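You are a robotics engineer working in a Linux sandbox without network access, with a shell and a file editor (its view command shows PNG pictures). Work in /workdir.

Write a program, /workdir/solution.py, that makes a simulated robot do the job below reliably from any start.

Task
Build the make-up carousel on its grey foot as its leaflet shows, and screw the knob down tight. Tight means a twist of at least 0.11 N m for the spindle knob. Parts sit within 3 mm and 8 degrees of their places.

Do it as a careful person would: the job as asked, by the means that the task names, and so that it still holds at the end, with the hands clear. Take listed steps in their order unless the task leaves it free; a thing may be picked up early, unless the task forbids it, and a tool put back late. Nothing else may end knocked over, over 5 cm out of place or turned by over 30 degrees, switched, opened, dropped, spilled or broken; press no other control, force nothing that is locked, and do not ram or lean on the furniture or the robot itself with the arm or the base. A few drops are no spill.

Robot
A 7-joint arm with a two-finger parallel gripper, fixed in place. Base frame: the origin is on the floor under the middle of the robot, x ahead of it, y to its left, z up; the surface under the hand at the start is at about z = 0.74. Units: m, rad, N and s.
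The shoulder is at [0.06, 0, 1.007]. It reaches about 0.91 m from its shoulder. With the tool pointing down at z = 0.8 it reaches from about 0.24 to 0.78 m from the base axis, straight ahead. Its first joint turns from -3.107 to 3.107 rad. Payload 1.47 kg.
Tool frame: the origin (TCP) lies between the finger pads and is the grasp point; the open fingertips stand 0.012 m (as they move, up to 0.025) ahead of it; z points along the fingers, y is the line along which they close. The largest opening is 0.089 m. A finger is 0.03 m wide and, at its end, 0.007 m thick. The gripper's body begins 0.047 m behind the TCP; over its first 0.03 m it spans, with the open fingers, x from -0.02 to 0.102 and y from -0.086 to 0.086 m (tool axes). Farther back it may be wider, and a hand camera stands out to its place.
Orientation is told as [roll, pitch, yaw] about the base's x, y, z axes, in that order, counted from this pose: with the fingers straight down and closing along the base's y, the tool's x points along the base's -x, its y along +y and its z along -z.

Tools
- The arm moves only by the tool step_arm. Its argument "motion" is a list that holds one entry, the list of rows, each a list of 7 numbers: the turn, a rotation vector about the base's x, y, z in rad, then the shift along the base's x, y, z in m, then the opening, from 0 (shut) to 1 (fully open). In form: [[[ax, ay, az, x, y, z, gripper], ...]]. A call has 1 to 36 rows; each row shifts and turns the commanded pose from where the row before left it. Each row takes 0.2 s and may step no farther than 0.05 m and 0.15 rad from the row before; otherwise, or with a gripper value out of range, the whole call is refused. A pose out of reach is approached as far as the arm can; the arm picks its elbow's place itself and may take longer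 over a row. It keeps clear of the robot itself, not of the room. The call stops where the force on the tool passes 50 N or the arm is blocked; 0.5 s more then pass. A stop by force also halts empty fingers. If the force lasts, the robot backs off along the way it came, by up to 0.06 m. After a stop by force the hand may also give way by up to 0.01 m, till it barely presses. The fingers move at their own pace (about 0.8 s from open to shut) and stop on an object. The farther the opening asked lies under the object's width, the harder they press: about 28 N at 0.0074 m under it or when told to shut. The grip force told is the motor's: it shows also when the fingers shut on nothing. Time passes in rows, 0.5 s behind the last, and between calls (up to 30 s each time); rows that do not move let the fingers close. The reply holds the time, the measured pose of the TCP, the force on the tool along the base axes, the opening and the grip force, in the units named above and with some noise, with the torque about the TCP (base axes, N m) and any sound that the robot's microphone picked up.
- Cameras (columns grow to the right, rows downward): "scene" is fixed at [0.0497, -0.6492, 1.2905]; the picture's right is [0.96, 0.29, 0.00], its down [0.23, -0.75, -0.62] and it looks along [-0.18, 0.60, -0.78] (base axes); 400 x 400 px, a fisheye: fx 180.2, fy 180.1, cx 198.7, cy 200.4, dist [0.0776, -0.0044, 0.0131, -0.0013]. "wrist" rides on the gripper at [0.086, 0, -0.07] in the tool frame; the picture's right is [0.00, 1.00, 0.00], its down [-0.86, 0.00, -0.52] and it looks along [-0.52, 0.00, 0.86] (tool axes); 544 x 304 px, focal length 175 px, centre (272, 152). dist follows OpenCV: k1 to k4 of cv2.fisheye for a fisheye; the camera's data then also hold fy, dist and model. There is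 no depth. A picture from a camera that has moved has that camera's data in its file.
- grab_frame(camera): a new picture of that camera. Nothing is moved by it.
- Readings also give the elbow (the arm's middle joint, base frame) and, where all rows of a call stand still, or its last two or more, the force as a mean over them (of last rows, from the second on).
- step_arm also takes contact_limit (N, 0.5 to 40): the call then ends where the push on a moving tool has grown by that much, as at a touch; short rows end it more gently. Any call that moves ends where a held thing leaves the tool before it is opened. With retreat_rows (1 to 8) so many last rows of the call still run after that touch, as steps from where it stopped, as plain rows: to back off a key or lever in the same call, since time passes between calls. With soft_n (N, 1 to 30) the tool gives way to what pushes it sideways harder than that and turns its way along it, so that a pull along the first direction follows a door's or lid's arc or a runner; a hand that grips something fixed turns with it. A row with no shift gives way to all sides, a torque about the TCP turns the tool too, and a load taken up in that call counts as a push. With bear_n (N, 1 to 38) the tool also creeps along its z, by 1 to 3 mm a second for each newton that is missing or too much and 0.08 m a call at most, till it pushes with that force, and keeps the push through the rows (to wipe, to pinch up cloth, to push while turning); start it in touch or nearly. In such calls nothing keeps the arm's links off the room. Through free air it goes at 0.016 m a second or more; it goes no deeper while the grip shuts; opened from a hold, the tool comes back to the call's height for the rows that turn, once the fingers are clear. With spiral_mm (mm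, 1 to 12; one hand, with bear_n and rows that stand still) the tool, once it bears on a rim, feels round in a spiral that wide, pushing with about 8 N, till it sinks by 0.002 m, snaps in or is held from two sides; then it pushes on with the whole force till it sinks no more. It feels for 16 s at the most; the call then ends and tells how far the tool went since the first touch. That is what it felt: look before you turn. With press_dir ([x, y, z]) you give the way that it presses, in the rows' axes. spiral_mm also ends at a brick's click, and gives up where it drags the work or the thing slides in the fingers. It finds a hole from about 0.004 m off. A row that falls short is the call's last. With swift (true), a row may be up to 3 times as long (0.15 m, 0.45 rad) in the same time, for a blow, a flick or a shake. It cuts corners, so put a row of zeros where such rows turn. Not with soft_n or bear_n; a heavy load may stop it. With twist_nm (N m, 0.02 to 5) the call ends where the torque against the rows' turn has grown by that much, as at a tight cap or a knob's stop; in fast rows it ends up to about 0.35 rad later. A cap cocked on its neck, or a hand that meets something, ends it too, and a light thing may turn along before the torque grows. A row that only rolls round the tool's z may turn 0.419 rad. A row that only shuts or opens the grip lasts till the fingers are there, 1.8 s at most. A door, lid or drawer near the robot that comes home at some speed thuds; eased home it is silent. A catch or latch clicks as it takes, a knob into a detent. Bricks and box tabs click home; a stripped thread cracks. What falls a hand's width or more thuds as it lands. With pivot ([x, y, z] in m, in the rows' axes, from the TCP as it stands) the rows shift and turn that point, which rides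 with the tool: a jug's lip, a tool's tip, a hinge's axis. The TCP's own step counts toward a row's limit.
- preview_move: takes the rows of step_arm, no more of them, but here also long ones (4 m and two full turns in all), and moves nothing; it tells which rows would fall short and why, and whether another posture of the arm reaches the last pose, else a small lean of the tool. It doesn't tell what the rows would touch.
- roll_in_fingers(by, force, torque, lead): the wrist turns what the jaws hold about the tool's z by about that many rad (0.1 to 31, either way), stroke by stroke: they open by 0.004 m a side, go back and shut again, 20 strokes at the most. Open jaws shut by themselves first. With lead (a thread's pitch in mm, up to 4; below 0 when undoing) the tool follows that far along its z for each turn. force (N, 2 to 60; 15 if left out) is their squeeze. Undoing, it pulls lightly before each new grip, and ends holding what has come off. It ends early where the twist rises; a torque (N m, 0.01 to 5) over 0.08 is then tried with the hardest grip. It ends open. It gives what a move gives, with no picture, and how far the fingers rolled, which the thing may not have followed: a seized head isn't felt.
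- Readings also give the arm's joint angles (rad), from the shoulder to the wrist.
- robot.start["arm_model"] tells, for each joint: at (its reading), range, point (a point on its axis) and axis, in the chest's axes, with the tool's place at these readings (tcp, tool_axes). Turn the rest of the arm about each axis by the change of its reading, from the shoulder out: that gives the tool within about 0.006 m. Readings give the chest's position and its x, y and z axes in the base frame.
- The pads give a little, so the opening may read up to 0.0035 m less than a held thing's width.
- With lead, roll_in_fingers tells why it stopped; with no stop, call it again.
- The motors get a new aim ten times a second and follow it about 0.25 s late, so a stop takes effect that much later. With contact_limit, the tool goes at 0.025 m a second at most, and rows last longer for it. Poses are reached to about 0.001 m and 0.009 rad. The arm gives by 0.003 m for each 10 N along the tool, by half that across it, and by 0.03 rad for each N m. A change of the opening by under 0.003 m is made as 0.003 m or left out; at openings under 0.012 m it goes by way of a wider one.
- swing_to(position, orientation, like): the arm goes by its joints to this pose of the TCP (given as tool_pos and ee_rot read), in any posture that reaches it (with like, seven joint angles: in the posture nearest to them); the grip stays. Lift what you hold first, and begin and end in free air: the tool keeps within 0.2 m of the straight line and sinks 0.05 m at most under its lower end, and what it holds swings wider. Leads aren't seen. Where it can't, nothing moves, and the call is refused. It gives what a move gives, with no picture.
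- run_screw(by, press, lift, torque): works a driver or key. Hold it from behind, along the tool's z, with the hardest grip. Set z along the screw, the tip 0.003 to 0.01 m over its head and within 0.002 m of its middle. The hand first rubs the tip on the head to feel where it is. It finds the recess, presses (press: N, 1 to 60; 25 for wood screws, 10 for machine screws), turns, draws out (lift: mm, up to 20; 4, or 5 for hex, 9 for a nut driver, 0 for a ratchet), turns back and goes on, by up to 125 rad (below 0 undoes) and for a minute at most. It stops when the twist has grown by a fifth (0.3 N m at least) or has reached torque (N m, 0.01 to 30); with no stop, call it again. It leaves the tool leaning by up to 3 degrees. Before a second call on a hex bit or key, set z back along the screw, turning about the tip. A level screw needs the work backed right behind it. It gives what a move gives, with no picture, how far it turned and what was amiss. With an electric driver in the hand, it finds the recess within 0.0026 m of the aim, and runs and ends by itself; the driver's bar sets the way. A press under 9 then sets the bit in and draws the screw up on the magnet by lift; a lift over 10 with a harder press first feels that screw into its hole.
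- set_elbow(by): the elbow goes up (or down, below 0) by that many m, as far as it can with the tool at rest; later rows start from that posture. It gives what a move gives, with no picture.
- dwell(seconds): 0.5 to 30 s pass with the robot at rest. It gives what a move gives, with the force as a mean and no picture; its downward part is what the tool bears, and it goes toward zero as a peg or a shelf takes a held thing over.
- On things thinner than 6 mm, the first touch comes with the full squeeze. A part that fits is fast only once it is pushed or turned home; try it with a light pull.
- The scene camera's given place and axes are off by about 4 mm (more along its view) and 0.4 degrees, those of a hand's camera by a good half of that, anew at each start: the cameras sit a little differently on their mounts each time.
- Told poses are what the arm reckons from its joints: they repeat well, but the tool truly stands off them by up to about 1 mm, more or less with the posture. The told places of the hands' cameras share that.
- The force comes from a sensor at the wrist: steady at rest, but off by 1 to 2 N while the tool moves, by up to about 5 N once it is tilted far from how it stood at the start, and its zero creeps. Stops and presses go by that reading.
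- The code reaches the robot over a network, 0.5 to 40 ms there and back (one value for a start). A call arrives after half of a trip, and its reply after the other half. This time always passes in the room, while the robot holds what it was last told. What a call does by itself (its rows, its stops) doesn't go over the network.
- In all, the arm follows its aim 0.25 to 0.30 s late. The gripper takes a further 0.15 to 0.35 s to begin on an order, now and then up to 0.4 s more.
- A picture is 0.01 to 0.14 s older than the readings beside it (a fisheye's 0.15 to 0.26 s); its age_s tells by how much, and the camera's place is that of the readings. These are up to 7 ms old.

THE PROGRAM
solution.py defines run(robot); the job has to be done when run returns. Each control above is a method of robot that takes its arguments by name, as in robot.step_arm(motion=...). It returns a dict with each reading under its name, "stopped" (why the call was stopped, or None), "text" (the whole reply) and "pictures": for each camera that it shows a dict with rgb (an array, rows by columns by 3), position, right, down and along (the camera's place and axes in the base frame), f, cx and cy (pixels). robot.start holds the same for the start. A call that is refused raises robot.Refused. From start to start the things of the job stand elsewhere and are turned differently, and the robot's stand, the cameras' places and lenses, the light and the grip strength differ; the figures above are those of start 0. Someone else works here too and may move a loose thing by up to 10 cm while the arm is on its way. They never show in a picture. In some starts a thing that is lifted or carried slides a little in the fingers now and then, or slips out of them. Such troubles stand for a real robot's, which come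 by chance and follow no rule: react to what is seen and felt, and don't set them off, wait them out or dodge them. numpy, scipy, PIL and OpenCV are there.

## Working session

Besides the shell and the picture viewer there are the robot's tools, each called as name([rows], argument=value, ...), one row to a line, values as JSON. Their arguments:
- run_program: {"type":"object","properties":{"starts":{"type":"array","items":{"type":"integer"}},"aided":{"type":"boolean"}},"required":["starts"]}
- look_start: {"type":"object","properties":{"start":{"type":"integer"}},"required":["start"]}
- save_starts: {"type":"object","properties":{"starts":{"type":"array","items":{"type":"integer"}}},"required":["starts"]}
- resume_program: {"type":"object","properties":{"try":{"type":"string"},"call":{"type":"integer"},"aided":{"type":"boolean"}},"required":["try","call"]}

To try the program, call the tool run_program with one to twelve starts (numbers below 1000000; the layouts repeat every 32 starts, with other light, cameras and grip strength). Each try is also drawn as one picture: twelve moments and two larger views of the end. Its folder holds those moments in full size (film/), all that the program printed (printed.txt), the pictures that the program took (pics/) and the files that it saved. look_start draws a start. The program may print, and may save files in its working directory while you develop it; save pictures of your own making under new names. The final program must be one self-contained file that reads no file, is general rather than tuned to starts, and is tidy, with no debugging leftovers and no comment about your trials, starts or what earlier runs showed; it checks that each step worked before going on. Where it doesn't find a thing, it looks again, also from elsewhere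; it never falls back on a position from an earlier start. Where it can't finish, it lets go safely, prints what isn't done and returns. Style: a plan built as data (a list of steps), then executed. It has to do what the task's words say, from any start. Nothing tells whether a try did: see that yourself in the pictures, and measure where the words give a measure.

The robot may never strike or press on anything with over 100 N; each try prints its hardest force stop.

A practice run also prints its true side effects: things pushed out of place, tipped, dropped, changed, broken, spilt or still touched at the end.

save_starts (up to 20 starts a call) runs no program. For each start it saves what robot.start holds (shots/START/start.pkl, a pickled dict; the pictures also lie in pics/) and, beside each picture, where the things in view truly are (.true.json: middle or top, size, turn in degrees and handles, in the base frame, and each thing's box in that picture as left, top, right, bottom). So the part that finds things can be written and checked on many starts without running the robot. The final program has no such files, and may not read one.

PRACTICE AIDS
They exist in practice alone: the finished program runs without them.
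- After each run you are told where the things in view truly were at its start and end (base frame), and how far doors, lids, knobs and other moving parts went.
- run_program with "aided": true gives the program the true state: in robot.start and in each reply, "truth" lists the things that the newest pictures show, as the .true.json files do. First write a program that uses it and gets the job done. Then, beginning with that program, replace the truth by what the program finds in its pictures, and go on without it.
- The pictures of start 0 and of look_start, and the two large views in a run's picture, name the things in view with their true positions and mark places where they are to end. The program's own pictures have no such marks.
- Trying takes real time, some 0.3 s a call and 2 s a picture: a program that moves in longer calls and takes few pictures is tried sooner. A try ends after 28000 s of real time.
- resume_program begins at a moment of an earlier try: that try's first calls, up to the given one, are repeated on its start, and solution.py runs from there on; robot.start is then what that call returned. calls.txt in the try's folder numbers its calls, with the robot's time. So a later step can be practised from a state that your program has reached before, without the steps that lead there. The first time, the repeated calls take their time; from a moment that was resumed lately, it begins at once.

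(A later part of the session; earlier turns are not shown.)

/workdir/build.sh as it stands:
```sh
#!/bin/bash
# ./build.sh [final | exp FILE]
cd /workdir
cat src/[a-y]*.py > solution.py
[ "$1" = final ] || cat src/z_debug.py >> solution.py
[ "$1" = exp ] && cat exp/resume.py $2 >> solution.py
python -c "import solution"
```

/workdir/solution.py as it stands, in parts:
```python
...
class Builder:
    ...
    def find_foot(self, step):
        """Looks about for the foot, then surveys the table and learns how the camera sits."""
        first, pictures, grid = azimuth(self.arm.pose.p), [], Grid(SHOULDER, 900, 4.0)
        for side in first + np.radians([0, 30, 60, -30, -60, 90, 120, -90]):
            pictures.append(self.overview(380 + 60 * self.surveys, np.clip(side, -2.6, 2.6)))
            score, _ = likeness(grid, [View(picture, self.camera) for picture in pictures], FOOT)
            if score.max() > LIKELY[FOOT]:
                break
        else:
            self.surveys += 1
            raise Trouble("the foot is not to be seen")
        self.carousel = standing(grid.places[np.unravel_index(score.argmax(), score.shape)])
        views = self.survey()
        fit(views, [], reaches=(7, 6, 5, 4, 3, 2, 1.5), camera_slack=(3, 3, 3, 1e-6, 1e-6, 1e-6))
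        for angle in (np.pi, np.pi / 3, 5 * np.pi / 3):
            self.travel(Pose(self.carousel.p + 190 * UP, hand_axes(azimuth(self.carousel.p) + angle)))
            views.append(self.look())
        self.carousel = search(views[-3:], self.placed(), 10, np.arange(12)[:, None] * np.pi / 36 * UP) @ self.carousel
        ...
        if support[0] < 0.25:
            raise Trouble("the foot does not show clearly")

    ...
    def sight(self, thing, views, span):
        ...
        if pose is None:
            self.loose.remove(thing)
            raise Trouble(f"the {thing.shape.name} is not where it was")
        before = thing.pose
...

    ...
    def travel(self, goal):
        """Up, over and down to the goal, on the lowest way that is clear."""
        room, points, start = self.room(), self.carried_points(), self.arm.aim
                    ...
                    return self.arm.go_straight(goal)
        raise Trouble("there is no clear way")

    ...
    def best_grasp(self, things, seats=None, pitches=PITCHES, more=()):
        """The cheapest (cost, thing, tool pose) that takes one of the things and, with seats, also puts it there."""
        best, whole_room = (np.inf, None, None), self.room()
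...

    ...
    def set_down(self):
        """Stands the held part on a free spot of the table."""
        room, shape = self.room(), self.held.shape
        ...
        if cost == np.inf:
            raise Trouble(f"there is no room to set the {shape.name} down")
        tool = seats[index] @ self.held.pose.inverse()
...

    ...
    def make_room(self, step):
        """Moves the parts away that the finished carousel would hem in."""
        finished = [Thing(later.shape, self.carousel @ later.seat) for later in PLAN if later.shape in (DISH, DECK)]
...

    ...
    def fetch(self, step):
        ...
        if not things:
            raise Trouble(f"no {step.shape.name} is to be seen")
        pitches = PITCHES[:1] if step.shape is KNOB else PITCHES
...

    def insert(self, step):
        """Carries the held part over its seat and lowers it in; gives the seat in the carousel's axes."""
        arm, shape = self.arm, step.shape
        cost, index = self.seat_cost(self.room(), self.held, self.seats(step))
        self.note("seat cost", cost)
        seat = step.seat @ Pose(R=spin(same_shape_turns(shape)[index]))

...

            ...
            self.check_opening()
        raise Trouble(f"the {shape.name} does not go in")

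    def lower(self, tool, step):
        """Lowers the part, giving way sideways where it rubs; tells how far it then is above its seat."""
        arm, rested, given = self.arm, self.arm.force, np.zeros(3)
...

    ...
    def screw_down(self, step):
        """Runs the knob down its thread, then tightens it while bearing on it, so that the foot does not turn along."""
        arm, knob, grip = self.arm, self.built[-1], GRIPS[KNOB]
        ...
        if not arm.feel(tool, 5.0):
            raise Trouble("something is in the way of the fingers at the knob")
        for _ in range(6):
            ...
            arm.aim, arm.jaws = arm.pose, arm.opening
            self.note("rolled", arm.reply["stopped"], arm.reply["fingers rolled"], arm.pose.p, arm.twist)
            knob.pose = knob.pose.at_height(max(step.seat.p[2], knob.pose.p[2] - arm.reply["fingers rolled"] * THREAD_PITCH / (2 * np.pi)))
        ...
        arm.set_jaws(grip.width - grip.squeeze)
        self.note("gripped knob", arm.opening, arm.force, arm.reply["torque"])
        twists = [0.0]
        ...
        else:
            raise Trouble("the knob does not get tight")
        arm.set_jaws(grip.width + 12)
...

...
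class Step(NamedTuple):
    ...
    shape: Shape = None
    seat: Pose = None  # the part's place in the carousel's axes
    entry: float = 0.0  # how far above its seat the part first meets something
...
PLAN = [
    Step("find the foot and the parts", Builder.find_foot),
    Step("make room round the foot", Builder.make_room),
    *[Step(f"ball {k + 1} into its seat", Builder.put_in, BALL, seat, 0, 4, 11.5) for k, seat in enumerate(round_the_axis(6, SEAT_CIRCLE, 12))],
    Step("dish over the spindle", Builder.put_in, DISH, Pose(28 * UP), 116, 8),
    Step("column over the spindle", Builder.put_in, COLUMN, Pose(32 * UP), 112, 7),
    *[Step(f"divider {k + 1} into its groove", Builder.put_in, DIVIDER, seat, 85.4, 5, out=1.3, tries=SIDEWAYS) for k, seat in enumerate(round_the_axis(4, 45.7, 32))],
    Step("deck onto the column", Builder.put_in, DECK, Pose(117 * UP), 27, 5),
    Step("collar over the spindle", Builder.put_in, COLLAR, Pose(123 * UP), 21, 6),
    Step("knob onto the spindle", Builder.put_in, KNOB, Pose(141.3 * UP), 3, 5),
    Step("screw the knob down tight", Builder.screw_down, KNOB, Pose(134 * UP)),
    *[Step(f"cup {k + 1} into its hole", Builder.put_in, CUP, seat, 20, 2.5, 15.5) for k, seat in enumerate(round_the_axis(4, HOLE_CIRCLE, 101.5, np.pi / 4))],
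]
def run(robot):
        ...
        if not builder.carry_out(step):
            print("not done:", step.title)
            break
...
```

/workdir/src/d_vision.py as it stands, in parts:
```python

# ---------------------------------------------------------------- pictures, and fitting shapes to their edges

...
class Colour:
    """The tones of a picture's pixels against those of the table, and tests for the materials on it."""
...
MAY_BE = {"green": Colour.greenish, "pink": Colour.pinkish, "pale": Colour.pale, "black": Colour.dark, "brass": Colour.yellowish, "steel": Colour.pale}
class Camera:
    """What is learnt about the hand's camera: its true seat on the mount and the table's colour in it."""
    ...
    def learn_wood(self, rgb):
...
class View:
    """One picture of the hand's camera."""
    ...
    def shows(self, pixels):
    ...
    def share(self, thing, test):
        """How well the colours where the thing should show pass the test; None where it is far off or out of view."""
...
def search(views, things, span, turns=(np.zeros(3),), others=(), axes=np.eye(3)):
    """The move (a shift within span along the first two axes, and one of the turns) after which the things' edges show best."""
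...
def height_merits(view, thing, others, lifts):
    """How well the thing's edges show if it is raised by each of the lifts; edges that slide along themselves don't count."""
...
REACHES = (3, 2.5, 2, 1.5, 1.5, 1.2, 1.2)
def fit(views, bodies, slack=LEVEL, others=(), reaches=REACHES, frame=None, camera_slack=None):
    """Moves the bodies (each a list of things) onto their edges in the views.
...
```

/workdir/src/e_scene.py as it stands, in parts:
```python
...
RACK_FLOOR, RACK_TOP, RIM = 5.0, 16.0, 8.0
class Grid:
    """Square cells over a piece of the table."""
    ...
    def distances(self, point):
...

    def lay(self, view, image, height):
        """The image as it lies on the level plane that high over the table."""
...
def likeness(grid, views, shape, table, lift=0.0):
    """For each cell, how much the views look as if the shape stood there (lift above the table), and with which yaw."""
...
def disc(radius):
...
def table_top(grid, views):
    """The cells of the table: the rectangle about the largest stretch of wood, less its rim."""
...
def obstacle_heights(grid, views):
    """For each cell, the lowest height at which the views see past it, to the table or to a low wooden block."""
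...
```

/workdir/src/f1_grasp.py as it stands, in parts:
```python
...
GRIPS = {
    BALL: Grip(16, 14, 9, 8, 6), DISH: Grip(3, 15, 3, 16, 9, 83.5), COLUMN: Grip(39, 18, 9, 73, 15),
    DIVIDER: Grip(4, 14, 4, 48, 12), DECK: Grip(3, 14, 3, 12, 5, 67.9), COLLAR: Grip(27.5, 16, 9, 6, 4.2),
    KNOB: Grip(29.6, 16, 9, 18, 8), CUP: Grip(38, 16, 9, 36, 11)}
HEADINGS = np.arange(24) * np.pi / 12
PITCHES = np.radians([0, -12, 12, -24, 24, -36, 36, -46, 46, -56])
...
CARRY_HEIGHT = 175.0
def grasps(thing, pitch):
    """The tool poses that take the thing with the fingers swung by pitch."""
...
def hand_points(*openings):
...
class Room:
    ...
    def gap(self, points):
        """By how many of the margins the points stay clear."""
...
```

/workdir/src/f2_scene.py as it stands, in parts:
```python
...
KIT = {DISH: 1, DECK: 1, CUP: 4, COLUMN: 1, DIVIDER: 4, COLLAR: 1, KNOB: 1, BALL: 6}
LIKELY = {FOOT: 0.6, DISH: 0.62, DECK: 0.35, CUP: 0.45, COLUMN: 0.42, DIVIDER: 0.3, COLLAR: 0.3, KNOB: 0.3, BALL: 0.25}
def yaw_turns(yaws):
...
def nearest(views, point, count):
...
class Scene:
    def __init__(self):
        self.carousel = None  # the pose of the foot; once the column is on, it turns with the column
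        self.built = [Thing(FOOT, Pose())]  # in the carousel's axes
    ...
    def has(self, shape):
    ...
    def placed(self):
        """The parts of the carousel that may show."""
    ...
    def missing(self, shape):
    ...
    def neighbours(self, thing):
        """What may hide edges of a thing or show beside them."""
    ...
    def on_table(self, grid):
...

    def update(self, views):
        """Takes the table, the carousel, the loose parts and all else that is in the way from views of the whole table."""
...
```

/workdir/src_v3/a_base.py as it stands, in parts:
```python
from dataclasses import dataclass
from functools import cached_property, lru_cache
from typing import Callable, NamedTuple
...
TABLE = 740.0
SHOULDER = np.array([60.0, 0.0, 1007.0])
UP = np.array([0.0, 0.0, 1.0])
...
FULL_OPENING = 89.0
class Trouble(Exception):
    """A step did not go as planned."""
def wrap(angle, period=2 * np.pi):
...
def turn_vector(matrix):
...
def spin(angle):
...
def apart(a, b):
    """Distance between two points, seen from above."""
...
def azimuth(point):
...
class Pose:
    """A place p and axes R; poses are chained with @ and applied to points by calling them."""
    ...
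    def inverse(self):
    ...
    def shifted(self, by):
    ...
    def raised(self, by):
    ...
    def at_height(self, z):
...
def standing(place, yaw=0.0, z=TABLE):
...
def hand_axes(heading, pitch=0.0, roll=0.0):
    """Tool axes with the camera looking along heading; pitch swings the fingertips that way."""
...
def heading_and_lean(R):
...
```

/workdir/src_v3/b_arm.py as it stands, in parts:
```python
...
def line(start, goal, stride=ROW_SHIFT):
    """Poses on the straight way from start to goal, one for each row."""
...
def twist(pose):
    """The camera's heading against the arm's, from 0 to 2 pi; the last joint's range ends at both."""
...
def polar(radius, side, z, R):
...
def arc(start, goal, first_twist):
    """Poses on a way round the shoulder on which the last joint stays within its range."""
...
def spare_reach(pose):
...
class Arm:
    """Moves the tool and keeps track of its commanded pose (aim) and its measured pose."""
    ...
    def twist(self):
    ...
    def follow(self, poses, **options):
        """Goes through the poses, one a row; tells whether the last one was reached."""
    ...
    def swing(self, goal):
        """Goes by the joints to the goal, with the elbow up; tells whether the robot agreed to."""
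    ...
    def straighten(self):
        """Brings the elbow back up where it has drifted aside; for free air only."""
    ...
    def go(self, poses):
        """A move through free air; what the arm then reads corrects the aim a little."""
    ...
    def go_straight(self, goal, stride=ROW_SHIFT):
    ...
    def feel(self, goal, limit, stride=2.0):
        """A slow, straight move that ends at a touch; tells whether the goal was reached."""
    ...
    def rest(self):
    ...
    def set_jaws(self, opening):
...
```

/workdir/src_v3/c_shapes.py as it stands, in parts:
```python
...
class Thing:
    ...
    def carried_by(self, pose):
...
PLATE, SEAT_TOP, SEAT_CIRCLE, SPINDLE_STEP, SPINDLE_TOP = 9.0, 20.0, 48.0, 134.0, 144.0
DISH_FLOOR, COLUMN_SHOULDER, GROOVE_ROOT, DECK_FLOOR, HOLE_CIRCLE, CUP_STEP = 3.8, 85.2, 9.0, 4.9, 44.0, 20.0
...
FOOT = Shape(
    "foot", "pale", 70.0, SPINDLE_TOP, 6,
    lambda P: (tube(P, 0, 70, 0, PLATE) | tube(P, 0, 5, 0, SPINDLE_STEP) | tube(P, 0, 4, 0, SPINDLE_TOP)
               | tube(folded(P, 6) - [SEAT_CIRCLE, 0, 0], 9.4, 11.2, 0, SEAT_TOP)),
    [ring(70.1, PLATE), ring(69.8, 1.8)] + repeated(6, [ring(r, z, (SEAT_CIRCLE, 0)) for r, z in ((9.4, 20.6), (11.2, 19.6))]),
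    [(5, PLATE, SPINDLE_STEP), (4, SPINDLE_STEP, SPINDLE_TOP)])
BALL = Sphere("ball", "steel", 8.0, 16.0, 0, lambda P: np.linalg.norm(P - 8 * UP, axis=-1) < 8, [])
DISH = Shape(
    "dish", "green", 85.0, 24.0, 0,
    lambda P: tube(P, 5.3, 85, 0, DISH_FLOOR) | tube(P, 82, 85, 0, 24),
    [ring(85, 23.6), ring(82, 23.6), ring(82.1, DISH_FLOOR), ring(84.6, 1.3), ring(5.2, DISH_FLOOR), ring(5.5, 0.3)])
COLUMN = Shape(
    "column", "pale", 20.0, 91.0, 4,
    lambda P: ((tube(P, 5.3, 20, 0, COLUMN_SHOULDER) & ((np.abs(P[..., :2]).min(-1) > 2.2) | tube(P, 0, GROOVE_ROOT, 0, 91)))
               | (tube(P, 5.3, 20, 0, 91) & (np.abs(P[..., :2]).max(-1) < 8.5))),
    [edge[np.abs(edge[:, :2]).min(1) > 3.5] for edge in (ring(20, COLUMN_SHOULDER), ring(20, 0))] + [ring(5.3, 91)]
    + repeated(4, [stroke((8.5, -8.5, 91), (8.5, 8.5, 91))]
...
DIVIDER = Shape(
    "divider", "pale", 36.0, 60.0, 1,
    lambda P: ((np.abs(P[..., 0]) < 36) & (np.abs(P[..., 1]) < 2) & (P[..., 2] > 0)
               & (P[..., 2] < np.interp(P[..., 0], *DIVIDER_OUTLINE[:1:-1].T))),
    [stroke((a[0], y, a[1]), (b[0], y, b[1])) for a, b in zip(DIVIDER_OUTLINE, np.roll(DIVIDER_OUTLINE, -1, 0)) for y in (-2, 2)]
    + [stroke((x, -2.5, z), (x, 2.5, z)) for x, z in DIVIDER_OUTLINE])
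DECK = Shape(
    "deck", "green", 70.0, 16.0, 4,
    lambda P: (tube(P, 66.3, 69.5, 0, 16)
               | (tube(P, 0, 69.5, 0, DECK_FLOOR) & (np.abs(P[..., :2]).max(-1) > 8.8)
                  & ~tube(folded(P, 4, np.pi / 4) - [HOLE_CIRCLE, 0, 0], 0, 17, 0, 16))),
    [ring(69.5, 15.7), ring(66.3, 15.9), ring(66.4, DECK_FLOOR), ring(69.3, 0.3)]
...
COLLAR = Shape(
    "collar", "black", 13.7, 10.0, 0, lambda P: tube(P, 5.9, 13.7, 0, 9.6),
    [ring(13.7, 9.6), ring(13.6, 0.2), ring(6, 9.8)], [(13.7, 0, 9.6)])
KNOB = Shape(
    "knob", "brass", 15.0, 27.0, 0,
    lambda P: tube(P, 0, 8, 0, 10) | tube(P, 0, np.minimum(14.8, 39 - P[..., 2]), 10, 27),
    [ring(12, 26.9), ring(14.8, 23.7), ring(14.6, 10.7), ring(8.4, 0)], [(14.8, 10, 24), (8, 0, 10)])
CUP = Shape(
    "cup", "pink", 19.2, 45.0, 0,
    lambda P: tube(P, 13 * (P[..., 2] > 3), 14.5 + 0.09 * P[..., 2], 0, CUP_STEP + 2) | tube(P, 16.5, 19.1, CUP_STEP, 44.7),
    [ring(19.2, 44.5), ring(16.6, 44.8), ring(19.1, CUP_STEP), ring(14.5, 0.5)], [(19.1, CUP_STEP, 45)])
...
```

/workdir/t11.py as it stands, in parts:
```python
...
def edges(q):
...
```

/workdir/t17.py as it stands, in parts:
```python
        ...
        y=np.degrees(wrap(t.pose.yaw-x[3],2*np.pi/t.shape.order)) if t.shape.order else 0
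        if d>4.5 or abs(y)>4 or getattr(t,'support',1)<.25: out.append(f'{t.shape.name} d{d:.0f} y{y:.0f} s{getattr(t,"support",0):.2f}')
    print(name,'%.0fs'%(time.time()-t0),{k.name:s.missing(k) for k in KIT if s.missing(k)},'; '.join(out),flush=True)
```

```bash
cd /workdir; python - <<'E'
s=open('src/f2_scene.py').read()
i=s.index('    def update(self, views):')
s=s[:i]+'''    def gone(self, thing, view):
        """Whether the view shows the bare table where the thing should be."""
        wood = view.share(thing, Colour.wood)
        if wood is None:
            return False
        if thing.shape in (FOOT, DISH, DECK, CUP):
            return wood > 0.27
        return wood - 4 * view.share(thing, MAY_BE[thing.shape.material]) > 0.5

    def moved(self, views):
        """The things that one of the views misses."""
        return [thing for thing in self.loose + self.placed()[:1] if any(self.gone(thing, view) for view in views)]

    def update(self, views):
        """Takes the table, the carousel, the loose parts and all else that is in the way from views of the whole table."""
        coarse, self.grid = Grid(self.carousel.p, 720, 4.0), Grid(self.carousel.p, 720, 2.0)
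        cells = coarse.cells(self.grid.places)
        self.table = table_top(coarse, views)[cells]
        heights = obstacle_heights(coarse, views)[cells] * self.table
        self.loose = [thing for thing in self.loose if not any(self.gone(thing, view) for view in views)]
        self.find_carousel(views)
        self.find_parts(views, cv2.erode(heights, disc(6)) < 200)
        for thing in self.things():
            spread = self.grid.distances(thing.pose.p) < thing.shape.radius + 10
            heights[spread] = np.minimum(heights[spread], RACK_TOP if thing.shape is DIVIDER else 0)
        self.ground = cv2.morphologyEx(cv2.morphologyEx(heights, cv2.MORPH_CLOSE, disc(4)), cv2.MORPH_OPEN, disc(2))

    def find_carousel(self, views, others=()):
        """Looks for the carousel about its last place, by the colour of its uppermost plate and then by its edges."""
        plate, before = [thing for thing in self.built if thing.shape in (FOOT, DISH, DECK)][-1], self.carousel
        grid, views = Grid(before.p, 250, 2.5), nearest(views, before.p, 4)
        score = likeness(grid, views, plate.shape, self.on_table(grid), plate.pose.p[2])[0] * (grid.distances(before.p) < 125)
        found = []
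        for start, span, yaws in ((before, 5, 0.06 * np.arange(-2, 3)), (standing(grid.best(score), before.yaw), 12, 0.07 * np.arange(-8, 9))):
            self.carousel = start
            found.append((self.fit_carousel(views, span, yaws, others), self.carousel))
        self.carousel = max(found, key=lambda option: option[0])[1]

    def fit_carousel(self, views, span, yaws, others=()):
        """Brings the carousel's pose up to date; tells what share of its edges the views confirm."""
        self.carousel = search(views, self.placed(), span, yaw_turns(yaws), others) @ self.carousel
        (move,), (support,) = fit(views, [self.placed()], (2, 2, 1e-3, 1e-5, 1e-5, 0.05), others, REACHES[2:])
        self.carousel = move @ self.carousel
        return support

    def find_parts(self, views, allowed):
        grid = Grid(self.carousel.p, 720, 2.5)
        allowed = allowed[self.grid.cells(grid.places)] * (grid.distances(SHOULDER) < 930)
        for shape in filter(self.missing, KIT):
            score, yaws = likeness(grid, views, shape, self.on_table(grid))
            new = []
            for _ in range(self.missing(shape)):
                free = self.unclaimed(grid, score * allowed, shape)
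                if free.max() > LIKELY[shape]:
                    new.append(Thing(shape, standing(grid.best(free), yaws.flat[free.argmax()], TABLE + RACK_FLOOR * (shape is DIVIDER))))
                    self.loose.append(new[-1])
            way = sum(thing.pose.R[:, 0] for thing in new)
            for thing in new if shape is not BALL else ():
                span, yaws_to_try = 9, np.arange(15) * np.pi / 30 if shape.order == 4 else (0, -0.1, 0.1)[:1 + 2 * shape.order]
                if shape is DIVIDER and thing.pose.R[:, 0] @ way < 0:  # all stand the same way round in their rack
                    thing.pose, span = thing.pose @ Pose(R=spin(np.pi)), 28
                thing.pose = self.fitted(thing, nearest(views, thing.pose.p, 4), span, yaws_to_try)[0]

    def unclaimed(self, grid, score, shape):
        """The score without the places that other things take up, and lowered where it has misled before."""
        score = score.copy()
        for thing in self.things():
            sizes = [14 if kind is DIVIDER else kind.radius - 2 for kind in (shape, thing.shape)]
            score[grid.distances(thing.pose.p) < sum(sizes)] = 0
        for thing in self.mistakes:
            score[grid.distances(thing.pose.p) < 12] *= 0.6 if thing.shape is shape else 1
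        return score

    def fitted(self, thing, views, span, yaws=(0,)):
        """The thing's pose within span of where it was, and how well the views confirm it."""
        if thing.shape is BALL:
            grid = Grid(thing.pose.p, 60, 1.0)
            score = likeness(grid, views, BALL, self.on_table(grid))[0] * (grid.distances(thing.pose.p) < span + 3)
            return standing(grid.best(score)), 0.7 * score.max()
        others = self.neighbours(thing)
        thing = thing.carried_by(search(views, [thing], span, yaw_turns(yaws), others))
        (move,), (support,) = fit(views, [[thing]], others=others, reaches=REACHES[2:])
        return move @ thing.pose, support

    def free_places(self, shape, near):
        """Places on the open table, well within reach and away from the carousel, the roomiest first."""
        grid, free = self.grid, (self.ground < 5) * self.table
        for thing in self.things():
            free[grid.distances(thing.pose.p) < thing.shape.radius] = 0
        space = cv2.distanceTransform(np.uint8(free), cv2.DIST_L2, 3) * grid.cell - shape.radius
        merit = (np.minimum(space, 70) - 0.03 * grid.distances(near) - 0.5 * np.maximum(0, np.abs(grid.distances(SHOULDER) - 470) - 150)
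                 - np.maximum(0, 190 + shape.radius - grid.distances(self.carousel.p)) - 1e3 * (space < 10))
        for _ in range(8):
            place = grid.best(merit)
            merit[grid.distances(place) < 40] = -np.inf
            yield place
'''
open('src/f2_scene.py','w').write(s)
s=open('src/e_scene.py').read()
s=s.replace('''    def lay(self, view''','''    def best(self, score):
        return self.places.reshape(-1, 2)[score.argmax()]

    def lay(self, view''')
open('src/e_scene.py','w').write(s)
s=open('src/a_base.py').read()
s=s.replace("cached_property, ","")
open('src/a_base.py','w').write(s)
E
cat > src/g_build.py <<'E'


# ---------------------------------------------------------------- the builder

SURVEY_HEIGHT = 1070.0
THREAD_PITCH = 1.25
CONFIRMED = 0.14  # the least share of a thing's edges that a picture must show


def same_shape_turns(shape):
    return HEADINGS[::24 // shape.order] if shape.order else HEADINGS


class Builder:
    def __init__(self, robot):
        self.robot, self.arm, self.scene = robot, Arm(robot), Scene()
        self.held = None  # in the tool's axes
        self.surveys = 0
        self.camera = Camera(self.picture())

    def note(self, *what):
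        pass

    # -------- looking

    def picture(self):
        return {**self.arm.reply, "pictures": self.robot.grab_frame(camera="wrist")["pictures"]}

    def look(self):
        return View(self.picture(), self.camera)

    def in_hand(self):
        return [self.held.carried_by(self.arm.pose)] if self.held else []

    def overview(self, radius, side):
        arm = self.arm
        if arm.aim.p[2] < SURVEY_HEIGHT - 20:
            arm.follow(line(arm.aim, arm.aim.at_height(SURVEY_HEIGHT)))
        for farther in (0, 50, 100):
            lean = np.interp(radius + farther, (380, 580), (0.15, 0.4))
            if arm.swing(polar(radius + farther, side, SURVEY_HEIGHT, hand_axes(side + np.pi, -lean))):
                break
        arm.rest()
        picture = self.picture()
        self.camera.learn_wood(picture["pictures"]["wrist"]["rgb"])
        return picture

    def find_foot(self, step):
        """Looks to one side after the other till the foot shows."""
        first, pictures, grid = azimuth(self.arm.pose.p), [], Grid(SHOULDER, 900, 4.0)
        for radius in (380, 520):
            for side in first + np.radians([0, 30, 60, -30, -60, 90, 120, -90]):
                pictures.append(self.overview(radius, np.clip(side, -2.6, 2.6)))
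                score, _ = likeness(grid, [View(picture, self.camera) for picture in pictures], FOOT, np.ones((grid.count,) * 2, np.float32))
                if score.max() > LIKELY[FOOT]:
                    self.scene.carousel = standing(grid.best(score))
                    return
        raise Trouble("the foot is not to be seen")

    def survey(self):
        """Looks over the table, each time from other places, for the parts and for what is in the way."""
        self.arm.jaws = FULL_OPENING
        middle, wider = azimuth(self.scene.carousel.p) + np.radians((0, 11, -11)[self.surveys % 3]), 1 + 0.15 * (self.surveys % 4 > 1)
        places = [(380, side) for side in (50, 20, -10, -40, -70)] + [(580, side) for side in (-60, -42, -24, -6, 12, 30)]
        pictures = [self.overview(radius, middle + wider * np.radians(side)) for radius, side in places]
        views = [View(picture, self.camera) for picture in pictures]
        if not self.surveys:
            fit(views, [], reaches=(7, 6, 5, 4, 3, 2, 1.5), camera_slack=(3, 3, 3, 1e-6, 1e-6, 1e-6))
        self.surveys += 1
        self.scene.update(views)
        self.note("surveyed", views)
        return views

    def take_stock(self, step):
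        """Finds all parts, then learns from the foot, the dish and the deck how the camera sits on its mount."""
        scene, views = self.scene, self.survey()
        if scene.moved(views) or any(map(scene.missing, KIT)):
            views = self.survey()
        close = []
        for angle in (np.pi, np.pi / 3, 5 * np.pi / 3):
            self.travel(Pose(scene.carousel.p + 190 * UP, hand_axes(azimuth(scene.carousel.p) + angle)))
            close.append(self.look())
            self.check_scene(close[-1])
        if scene.fit_carousel(close, 10, np.arange(12) * np.pi / 36) < CONFIRMED:
            raise Trouble("the foot does not show clearly")
        large = [[Thing(thing.shape, scene.fitted(thing, views, 6)[0])] for thing in scene.loose if thing.shape in (DISH, DECK)]
        (move, *_), support = fit(views + close, [scene.placed()] + large, (3, 3, 0.5, 1e-5, 1e-5, 0.05), reaches=(3, 3, 2.5, 2.5, *REACHES[2:]),
                                  camera_slack=(2.5, 2.5, 2.5, 0.005, 0.005, 0.005))
        scene.carousel = (move @ scene.carousel).at_height(TABLE)
        self.note("carousel", scene.carousel, support[0])

    def check_scene(self, view):
        for thing in self.scene.moved([view]):
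            raise Trouble(f"the {thing.shape.name} is not where it was")

    def sight(self, thing, views, span):
        """Measures anew where a loose thing is."""
        scene = self.scene
        pose, support = scene.fitted(thing, views, span, (0, -0.1, 0.1) if thing.shape.order and span > 4 else (0,))
        self.note("sight", Thing(thing.shape, pose), support)
        if support < CONFIRMED or scene.gone(Thing(thing.shape, pose), views[-1]):
            scene.loose.remove(thing)
            scene.mistakes.append(thing)
            raise Trouble(f"the {thing.shape.name} is not where it was")
        thing.pose = pose
        self.check_scene(views[-1])

    def measure_carousel(self, view):
        scene, before = self.scene, self.scene.carousel
        support = scene.fit_carousel([view], 3, 0.06 * np.arange(-2, 3), self.in_hand())
        self.note("carousel", scene.carousel, support)
        if support < CONFIRMED or scene.gone(scene.placed()[0], view):
            scene.carousel = before
            raise Trouble("the carousel is not where it was")

    # -------- moving

    def carried_points(self):
        hand = hand_points(self.arm.jaws)
        return np.vstack([hand, self.held.pose(self.held.shape.cloud[::3])]) if self.held else hand

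    def travel(self, goal):
        """Up, over and down to the goal, on the lowest way that is clear."""
        room, points, start = self.scene.room(), self.carried_points(), self.arm.aim
        for height in TABLE + CARRY_HEIGHT + np.array([0, 40, 90, 140]):
            up, over = [pose.raised(max(0.0, height - pose(points)[:, 2].min())) for pose in (start, goal)]
            for pull in (None, 0, 100):
                corners = [up, over]
                if pull is not None:
                    radius = max(260.0, min(apart(pose.p, SHOULDER) for pose in corners) - pull)
                    corners[1:1] = [polar(radius, azimuth(pose.p), pose.p[2], pose.R) for pose in corners]
                way = arc(up, corners[1], self.arm.twist)
                for here, there in zip(corners[1:], corners[2:]):
                    way += arc(here, there, twist(here))
                if all(spare_reach(pose) > -6 and room.gap(pose.raised(-14)(points)) >= 3 for pose in way[1:-1]):
                    self.arm.go_straight(up)
                    self.arm.straighten()
                    self.arm.go(way)
                    self.arm.straighten()
                    return self.arm.go_straight(goal)
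        raise Trouble("there is no clear way")

    # -------- taking a part

    def seat_cost(self, room, held, seats):
        """The cheapest of the seats (poses of the part) for this hold: its cost and its number."""
        grip = GRIPS[held.shape]
        hand, back = hand_points(grip.width, grip.width + 8), held.pose.inverse()
        costs = [room.cost(seat @ back, hand, TABLE + CARRY_HEIGHT + (seat @ back).p[2] - seat.p[2]) for seat in seats]
        return min(zip(costs, range(len(seats))))

    def best_grasp(self, things, seats=None, pitches=PITCHES, more=()):
        """The cheapest (cost, thing, tool pose) that takes one of the things and, with seats, also puts it there."""
        best, whole_room = (np.inf, None, None), self.scene.room()
        for thing in things:
            grip, room = GRIPS[thing.shape], self.scene.room(thing, more)
            hand = hand_points(grip.width, grip.width + grip.play)
            for pitch in pitches:
                tilted, known = 4 * abs(pitch) + 0.5 * (pitch != 0), {}
                if tilted >= best[0]:
                    break
                options = [(tilted + room.cost(tool, hand, tool.p[2] + CARRY_HEIGHT), tool) for tool in grasps(thing, pitch)]
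                for cost, tool in sorted(options, key=lambda option: option[0]):
                    if cost >= best[0]:
                        break
                    if seats:
                        held = Thing(thing.shape, tool.inverse() @ thing.pose)
                        key = tuple(np.round(np.r_[held.pose.p, held.pose.R[0] * thing.shape.order], 1))
                        if key not in known:
                            known[key] = self.seat_cost(whole_room, held, seats)[0]
                        cost += known[key]
                    if cost < best[0]:
                        best = (cost, thing, tool)
        return best

    def take(self, thing, tool):
        """Looks at the thing from high and from low, then grips it with the tool at about that pose and lifts it."""
        arm, scene, shape, grip = self.arm, self.scene, thing.shape, GRIPS[thing.shape]
        if tool is None:
            scene.loose.remove(thing)
            raise Trouble(f"the hand cannot get at the {shape.name}")
        arm.jaws, hold = grip.width + grip.play, thing.pose.inverse() @ tool
        aside = 60 * tool.R[:, 1] * np.sign(tool.R[:, 1] @ (scene.carousel.p - tool.p)) * (shape is DIVIDER)
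        self.travel(tool.raised(130).shifted(aside))
        views = [self.look()]
        self.sight(thing, views, 6 if shape is DIVIDER else 10)
        above = (thing.pose @ hold).raised(shape.height - grip.level + grip.depth + 14)
        arm.go(line(arm.aim, above.at_height(arm.aim.p[2])) + line(above.at_height(arm.aim.p[2]), above))
        views.append(self.look())
        self.sight(thing, views, 4)
        tool = thing.pose @ hold
        arm.go_straight(tool.at_height(arm.aim.p[2]))
        scene.loose.remove(thing)
        if not arm.feel(tool, 5.0, 3.0) and arm.pose.p[2] > tool.p[2] + 2.5:
            raise Trouble(f"something is in the way of the fingers at the {shape.name}")
        arm.set_jaws(grip.width - grip.squeeze)
        self.held = Thing(shape, arm.pose.inverse() @ thing.pose)
        self.held.pose.p[1] *= bool(grip.rim)
        self.check_opening()
        if shape is not BALL:
            self.measure_hold(self.look(), scene.neighbours(thing))
        arm.go_straight(arm.aim.raised(20), 7.0)
        self.check_opening()

    def measure_hold(self, view, others):
        """Finds where the closing fingers have pushed the part, which still stands where it stood."""
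        gripped = self.held.carried_by(view.tool)
        slack = (0.3, 0.5, 1e-3, 1e-5, 1e-5, 0.01) if gripped.shape is DIVIDER else (2, 2, 1e-3, 1e-5, 1e-5, 0.05)
        if gripped.shape is not DIVIDER:
            gripped = gripped.carried_by(search([view], [gripped], 3, others=others))
        (move,), (support,) = fit([view], [[gripped]], slack, others, REACHES[2:], Pose(gripped.pose.p, spin(heading_and_lean(view.tool.R)[0])))
        self.held = gripped.carried_by(view.tool.inverse() @ move)
        self.note("gripped", self.held, support)

    def holds(self):
        return self.arm.opening > 1.2 and -3.0 < self.arm.opening - GRIPS[self.held.shape].width < 3.5

    def check_opening(self):
        if not self.holds():
            raise Trouble(f"the {self.held.shape.name} is not in the fingers")

    def check_hold(self, view):
        """Follows the part where it has slid down in the fingers."""
        self.check_opening()
        if self.held.shape not in (BALL, DIVIDER):
            held, lifts = self.held.carried_by(view.tool), np.arange(-18, 4.1, 0.5)
            merits = height_merits(view, held, self.scene.placed(), lifts)
            lift = lifts[merits.argmax()]
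            if abs(lift) > 2 and merits.max() > 1.1 * merits[np.abs(lifts) < 1.6].max():
                self.held = held.carried_by(view.tool.inverse() @ Pose(lift * UP))
            self.note("hold", self.held, lift, merits.max(), merits[np.abs(lifts) < 1.6].max())

    def let_go(self):
        self.arm.set_jaws(GRIPS[self.held.shape].width + 9)
        self.held = None
        self.arm.go_straight(self.arm.aim.raised(30), 10.0)

    # -------- making room

    def set_down(self):
        """Stands the held part on a free spot of the table."""
        room, shape = self.scene.room(), self.held.shape
        choices = [[standing(place, yaw) for yaw in HEADINGS] for place in self.scene.free_places(shape, self.arm.pose.p)]
        options = [(self.seat_cost(room, self.held, seats), rank, seats) for rank, seats in enumerate(choices)]
        (cost, index), _, seats = min(options, key=lambda option: option[0][0] + 0.2 * option[1])
        if cost == np.inf:
            raise Trouble(f"there is no room to set the {shape.name} down")
        tool = seats[index] @ self.held.pose.inverse()
        self.travel(tool.raised(35))
        self.check_opening()
        self.arm.feel(tool.raised(-4), 4.0)
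        self.let_go()
        self.scene.loose.append(Thing(shape, seats[index]))

    def set_aside(self, thing):
        self.take(thing, self.best_grasp([thing])[2])
        self.set_down()

    def make_room(self, step):
        """Moves the parts away that the finished carousel would hem in."""
        scene = self.scene
        finished = [Thing(later.shape, scene.carousel @ later.seat) for later in PLAN if later.shape in (DISH, DECK)]
        if self.held:
            self.set_down()
        for thing in list(scene.loose):
            if thing.shape in (COLUMN, COLLAR, KNOB, CUP) and apart(thing.pose.p, scene.carousel.p) < 190:
                if self.best_grasp([thing], more=finished)[0] > 3.4 and self.best_grasp([thing])[0] < np.inf:
                    self.set_aside(thing)

    # -------- putting a part in

    def seats(self, step):
        return [self.scene.carousel @ step.seat @ Pose(step.drop * UP, spin(yaw)) for yaw in same_shape_turns(step.shape)]

    def fetch(self, step):
        """Takes a part in a way that also suits its seat; where there is none, it is first stood elsewhere."""
        things = [thing for thing in self.scene.loose if thing.shape is step.shape]
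        if not things:
            raise Trouble(f"no {step.shape.name} is to be seen")
        pitches = PITCHES[:1] if step.shape is KNOB else PITCHES
        cost, thing, tool = self.best_grasp(things, self.seats(step), pitches)
        if cost == np.inf:
            self.set_aside(self.best_grasp(things)[1] or things[0])
            thing = self.scene.loose[-1]
            tool = self.best_grasp([thing], self.seats(step), pitches)[2]
        self.take(thing, tool)

    def insert(self, step):
        """Carries the held part over its seat and lowers it in; gives the seat in the carousel's axes."""
        arm, scene, shape = self.arm, self.scene, step.shape
        cost, index = self.seat_cost(scene.room(), self.held, self.seats(step))
        self.note("seat cost", cost)
        if cost == np.inf:
            raise Trouble(f"the {shape.name} cannot be put in as it is held")
        seat = step.seat @ Pose(R=spin(same_shape_turns(shape)[index]))

        def tool(height, out=0.0, across=0.0, yaw=0.0):
            return scene.carousel @ seat @ Pose([out, across, height], spin(yaw)) @ self.held.pose.inverse()

        high = CARRY_HEIGHT + 15 - seat.p[2]
        self.travel(tool(high).shifted(tool(high).R[:, 1] * np.sign(self.held.pose.p[1]) * 1.3 * GRIPS[shape].rim))
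        view = self.look()
        self.check_hold(view)
        self.measure_carousel(view)
        arm.go_straight(tool(high))
        for out, across, yaw in step.tries:
            def way(height):
                return tool(height, out + step.out * (height > 25), across, yaw)

            arm.go_straight(way(max(step.entry, step.drop) + 18), 30.0)
            self.check_hold(self.look())
            arm.go_straight(way(max(step.entry, step.drop) + 18))
            left = self.lower(way, step)
            self.note("lowered", left)
            if left < step.drop + step.doubt:
                return seat
            arm.follow(line(arm.aim, way(step.entry + 18), 8.0))
            self.check_opening()
        raise Trouble(f"the {shape.name} does not go in")

    def lower(self, way, step):
        """Lowers the part, giving way sideways where it rubs; tells how far it then is above its seat."""
        arm, rested, given = self.arm, self.arm.force, np.zeros(3)
        levels = [level for level in (step.entry - 7, step.entry - 22, 26, 24) if step.drop + 10 < level < step.entry]
        for level in sorted(levels, reverse=True) + [step.drop - 1.0 * (step.drop == 0)]:
            for catch in range(6):
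                reached = arm.feel(way(level).shifted(given), step.push * (1 + 0.35 * catch), 2.0 if level < 12 or level > step.entry - 23 else 4.0)
                arm.rest()
                left, push = arm.pose.p[2] - way(0).p[2], arm.force - rested
                self.note("  level", level, reached, left, push, arm.reply["torque"])
                self.check_opening()
                if np.hypot(*push[:2]) > 1.0:
                    given += np.clip(0.18 * push, -1, 1) * [1, 1, 0]
                if reached or left < step.drop + 0.8:
                    break
                if left > step.entry - 2.5 or catch == (2 if left < step.drop + step.doubt else 5):
                    return left
        return left

    def put_in(self, step):
        if not self.held:
            self.fetch(step)
        seat = self.insert(step)
        if step.shape is KNOB:
            self.start_thread()
        self.let_go()
        self.scene.built.append(Thing(step.shape, seat))
        self.inspect(step)

    def inspect(self, step):
        scene = self.scene
        if step.shape is BALL:
            self.note("seated", self.look())
            return
        self.arm.jaws = 70.0
        self.travel(Pose(scene.carousel.p + 200 * UP, hand_axes(heading_and_lean(self.arm.aim.R)[0])))
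        view = self.look()
        self.measure_carousel(view)
        *rest, part = scene.placed()
        lifts = np.arange(-6, 25, 0.5)
        merits = height_merits(view, part, rest, lifts)
        (move,), (support,) = fit([view], [[part]], (2, 2, 3, 0.05, 0.05, 0.1), rest)
        self.note("seated", part.carried_by(part.pose.inverse() @ move), support, lifts[merits.argmax()], merits.max(), merits[np.abs(lifts) < 1.6].max())

    # -------- the knob

    def turned_about_spindle(self, angle):
        axis = Pose(self.scene.carousel.p)
        return (axis @ Pose(R=spin(-angle)) @ axis.inverse() @ self.arm.aim).raised(-angle * THREAD_PITCH / (2 * np.pi))

    def start_thread(self):
        self.arm.follow([self.turned_about_spindle(0.1 * k) for k in range(1, 9)], twist_nm=0.08)

    def screw_down(self, step):
        """Runs the knob down its thread, then tightens it while bearing on it, so that the foot does not turn along."""
        arm, knob, grip = self.arm, self.scene.built[-1], GRIPS[KNOB]
        arm.jaws = grip.width + 12
        hold = next(grasps(knob.carried_by(self.scene.carousel), 0.0)).p
        tool = Pose(hold, hand_axes(azimuth(hold) + np.pi))
        self.travel(tool.raised(25))
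        arm.go_straight(tool.raised(25))
        if not arm.feel(tool, 5.0):
            raise Trouble("something is in the way of the fingers at the knob")
        for _ in range(6):
            arm.note(self.robot.roll_in_fingers(by=12.0, force=15.0, torque=0.06, lead=THREAD_PITCH))
            arm.aim, arm.jaws = arm.pose, arm.opening
            self.note("rolled", arm.reply["stopped"], arm.reply["fingers rolled"], arm.pose.p, arm.twist)
            knob.pose = knob.pose.at_height(max(step.seat.p[2], knob.pose.p[2] - arm.reply["fingers rolled"] * THREAD_PITCH / (2 * np.pi)))
            if arm.reply["stopped"]:
                break
        arm.go_straight(Pose(arm.aim.p, tool.R))
        slack = arm.reply["torque"][2]
        arm.set_jaws(grip.width - grip.squeeze)
        self.note("gripped knob", arm.opening, arm.force, arm.reply["torque"])
        twists = [0.0]
        for _ in range(16):
            arm.follow([self.turned_about_spindle(0.01 * min(k, 5)) for k in range(1, 9)], bear_n=14.0)
            arm.aim = arm.pose
            twists.append(arm.reply["torque"][2] - slack)
            self.note("turned", arm.reply["stopped"], arm.twist, arm.force, arm.reply["torque"], arm.pose.p)
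            if twists[-1] > 0.24 or min(twists[-2:]) > 0.155:
                break
        else:
            raise Trouble("the knob does not get tight")
        arm.set_jaws(grip.width + 12)
        arm.go_straight(arm.aim.raised(30), 10.0)
        knob.pose = step.seat
        self.inspect(step)

    # -------- when a step fails

    def recover(self, failures):
        """Gets clear of the work and looks at everything anew."""
        arm, scene = self.arm, self.scene
        arm.aim = arm.pose
        if self.held and not self.holds():
            self.note("LOST", self.held, arm.pose, self.look())
            self.held = None
        if not self.held:
            arm.set_jaws(min(FULL_OPENING, max(arm.jaws, arm.opening + 10)))
        arm.follow(line(arm.aim, arm.aim.raised(40), 8.0))
        if self.held and failures % 2:
            self.set_down()
        if self.held:
            views = []
            for angle in (np.pi, 1.4 * np.pi):
                self.travel(Pose(scene.carousel.p + 290 * UP, hand_axes(azimuth(scene.carousel.p) + angle)))
                views.append(self.look())
            scene.find_carousel(views)
        elif scene.ground is not None:
            self.survey()

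    def carry_out(self, step):
        for failures in range(-1, 4):
            try:
                if failures >= 0:
                    self.recover(failures)
                step.action(self, step)
                return True
            except (Trouble, self.robot.Refused) as trouble:
                self.note("TROUBLE", trouble)
        return False


class Step(NamedTuple):
    title: str
    action: Callable
    shape: Shape = None
    seat: Pose = None  # the part's place in the carousel's axes
    entry: float = 0.0  # how far above its seat the part first meets something
    push: float = 6.0  # the force at which lowering stops, N
    doubt: float = 2.5  # a part that stands firm no higher than this above its seat is let go and looked at
    drop: float = 0.0  # how far above its seat it is let go
    out: float = 0.0  # how far outward it is held while it enters
    tries: tuple = ((0, 0, 0), (0, 0, 0), (1.6, 0, 0), (-1.6, 0, 0), (0, 1.6, 0), (0, -1.6, 0))  # shifts and turns to try, in this order


def round_the_axis(count, radius, z, first=0.0):
    return [Pose(R=spin(first + k * 2 * np.pi / count)) @ Pose([radius, 0, z]) for k in range(count)]


SIDEWAYS = tuple((0, across, 0) for across in (0, 0.8, -0.8, 0, 1.6, -1.6, 2.4, -2.4))
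PLAN = [
    Step("find the foot", Builder.find_foot),
    Step("find the parts", Builder.take_stock),
    Step("make room round the foot", Builder.make_room),
    *[Step(f"ball {k + 1} into its seat", Builder.put_in, BALL, seat, push=4, doubt=6, drop=11.5) for k, seat in enumerate(round_the_axis(6, SEAT_CIRCLE, 12))],
    Step("dish over the spindle", Builder.put_in, DISH, Pose(28 * UP), entry=116, push=8, doubt=12),
    Step("column over the spindle", Builder.put_in, COLUMN, Pose(32 * UP), entry=112, push=7, doubt=16),
    *[Step(f"divider {k + 1} into its groove", Builder.put_in, DIVIDER, seat, entry=85.4, push=5, doubt=17.5, out=1.3, tries=SIDEWAYS)
      for k, seat in enumerate(round_the_axis(4, 45.7, 32))],
    Step("deck onto the column", Builder.put_in, DECK, Pose(117 * UP), entry=27, push=5),
    Step("collar over the spindle", Builder.put_in, COLLAR, Pose(123 * UP), entry=21, doubt=5),
    Step("knob onto the spindle", Builder.put_in, KNOB, Pose(141.3 * UP), entry=3, push=5, doubt=2),
    Step("screw the knob down tight", Builder.screw_down, KNOB, Pose(134 * UP)),
    *[Step(f"cup {k + 1} into its hole", Builder.put_in, CUP, seat, entry=20, push=2.5, doubt=2, drop=15.5)
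      for k, seat in enumerate(round_the_axis(4, HOLE_CIRCLE, 101.5, np.pi / 4))],
]


def run(robot):
    builder = Builder(robot)
    for step in PLAN:
        builder.note("STEP", step.title)
        if not builder.carry_out(step):
            print("not done:", step.title)
            break
    builder.overview(380, azimuth(builder.scene.carousel.p))
E
cat > src/z_debug.py <<'E'


# ---- development only
import pickle, time, traceback, sys
np.set_printoptions(suppress=True, precision=2, linewidth=200)
SHOTS = []
STOP_ON_LOSS = True
NAMES = {shape.name: shape for shape in KIT}
def _fmt(x):
    if isinstance(x, Thing): return f"{x.shape.name} {_fmt(x.pose)}"
    if isinstance(x, Pose): return f"{x.p.round(2)} r{turn_vector(x.R).round(3).tolist()}"
    if isinstance(x, View) or (isinstance(x, list) and x and isinstance(x[0], View)): return ""
    if isinstance(x, (float, np.floating)): return f"{x:.2f}"
    return str(x)
def _truth(b, shape, near):
    T = [t for t in (getattr(b, 'truth', None) or []) if t['name'].split()[-1] == shape.name]
    if not T: return ""
    c = near(shape.height / 2 * UP)
    t = min(T, key=lambda t: np.linalg.norm(1000 * np.array(t['centre']) - c))
    return f" | err {(c - 1000 * np.array(t['centre'])).round(1)} yaw {np.degrees(wrap(near.yaw - np.radians(t['yaw']), 2 * np.pi / shape.order)) if shape.order else 0:.0f} tilt {t['tilt']}"
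def _note(b, *what):
    extra, s = "", b.scene
    if what[0] == "sight": extra = _truth(b, what[1].shape, what[1].pose)
    if what[0] in ("gripped", "hold"): extra = _truth(b, what[1].shape, b.arm.pose @ what[1].pose)
    if what[0] == "carousel": extra = _truth(b, COLUMN if s.has(COLUMN) else FOOT, what[1] @ Pose(32 * UP * s.has(COLUMN)))
    if what[0] == "seated": extra = _truth(b, s.built[-1].shape, s.carousel @ s.built[-1].pose)
    if what[0] == "surveyed":
        extra = f"missing { {k.name: s.missing(k) for k in KIT if s.missing(k)} } moved {[t.shape.name for t in s.moved(what[1])]} carousel {_fmt(s.carousel)}"
        MAPS.append((len(SHOTS), s.ground.astype(np.uint16), s.table.astype(bool), s.grid.corner))
    if what[0] == "LOST": b.lost = what[1].shape.name
    if what[0] == "TROUBLE": extra = " || " + str([l for l in b.arm.reply["text"].splitlines() if "reach" in l or "stop" in l])[:200]
    LOG.write(f"[{b.arm.reply['clock']:.0f} #{len(SHOTS) - 1} c{CALLS[0]}] " + " ".join(map(_fmt, what)) + extra + "\n"); LOG.flush()
    if what[0] == "surveyed" and getattr(b, "lost", None):
        name, b.lost = b.lost, None
        b.note("LIES", name, {(tuple(t['centre']), t['tilt'], t['yaw']) for x in SHOTS[-11:] for t in x['truth'] or [] if t['name'].endswith(name)})
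        if STOP_ON_LOSS and s.missing(NAMES[name]): raise SystemExit
Builder.note = _note
MAPS = []
def _picture(b):
    r = b.robot.grab_frame(camera="wrist"); b.truth = r.get("truth")
    f = sys._getframe(1); tag = []
    while f and f.f_code.co_name != "carry_out": tag.append(f.f_code.co_name); f = f.f_back
    SHOTS.append(dict(pic=r["pictures"]["wrist"], truth=b.truth, tag=tag[:4], call=CALLS[0], reply={k: v for k, v in {**b.arm.reply, **r}.items() if k not in ("truth", "pictures", "text")}, state=_state(b)))
    return {**b.arm.reply, "pictures": r["pictures"]}
def _state(b):
    P = lambda p: (p.p.copy(), p.R.copy()); s = b.scene
    if not hasattr(b, "camera"): return None
    return dict(carousel=s.carousel and P(s.carousel), built=[(t.shape.name, P(t.pose)) for t in s.built], loose=[(t.shape.name, P(t.pose)) for t in s.loose],
                held=b.held and (b.held.shape.name, P(b.held.pose)), seat=P(b.camera.seat), wood=b.camera.wood, jaws=b.arm.jaws)
Builder.picture = _picture
_init = Builder.__init__
def _new(b, robot):
    global B
    B = b; _init(b, robot)
Builder.__init__ = _new
CALLS = [0]
class _Counting:
    def __init__(self, robot): self.robot = robot
    def __getattr__(self, name):
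        value = getattr(self.robot, name)
        if name in ("start", "Refused"): return value
        def call(**kw):
            try: r = value(**kw)
            except self.robot.Refused as e: LOG.write(f"   refused {name} {np.round(kw['position'], 2) if name == 'swing_to' else ''} {str(e)[-60:]}\n"); raise
            CALLS[0] += 1
            if r.get("sound") or "sound" in r.get("text", ""): LOG.write(f"   SOUND c{CALLS[0]} {[l for l in r['text'].splitlines() if 'sound' in l]}\n")
            return r
        return call
_run = run
def run(robot):
    global LOG
    LOG = open("log.txt", "w"); t0 = time.process_time()
    try: _run(_Counting(robot))
    except BaseException: print(traceback.format_exc()[-40:]); LOG.write(traceback.format_exc())
    LOG.write(f"cpu {time.process_time() - t0:.0f}\n")
    pickle.dump(dict(shots=SHOTS, maps=MAPS), open("shots.pkl", "wb"))
E
./build.sh; sed -i 's/ or getattr(t,.support.,1)<.25//; s/ s{getattr(t,"support",0):.2f}//' t17.py; python t17.py old19 021_start1 028_start0 028_start27 old12; df -h /workdir | tail -1; du -sh runs
```

```text
old12 10s {} ball d121 y0
old19 9s {'dish': 1} ball d58 y0
021_start1 10s {} 
028_start0 10s {} divider d3 y-5
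028_start27 10s {} knob d563 y0
/dev/vda        252G  3.1G   79G   4% /
1.5G	runs
```

```bash
cd /workdir; sed -i 's/return standing(grid.best(score)), 0.7/return standing(grid.best(score), thing.pose.yaw), 0.7/' src/f2_scene.py; ./build.sh; cat > summ.py <<'E'
import sys,glob,re
for f in sorted(glob.glob(f'runs/{sys.argv[1]}*/log.txt'),key=lambda f:int(f.split('start')[1].split('/')[0])):
    L=open(f).read().splitlines(); print('==',f[5:-8]); step=''; low=[]
    for l in L:
        if ' STEP ' in l: step=' '.join(l.split('STEP')[1].split()[:2]); low=[]
        if ' lowered ' in l:
            low.append(l.split()[-1])
            if len(low)>1: print('  ',step,'| retry',low[-2:])
        if "SOUND" in l or 'TROUBLE' in l or 'LOST' in l or 'LIES' in l or (' surveyed ' in l and 'missing {} moved []' not in l) or l.startswith(('<run','Type','Value','Index','Attr','Key','Name')): print('  ',step,'|',l[:400 if 'LIES' in l else 130])
    print('   last:',step,L[-2][:20],L[-1])
E
```

```text
(no output)
```

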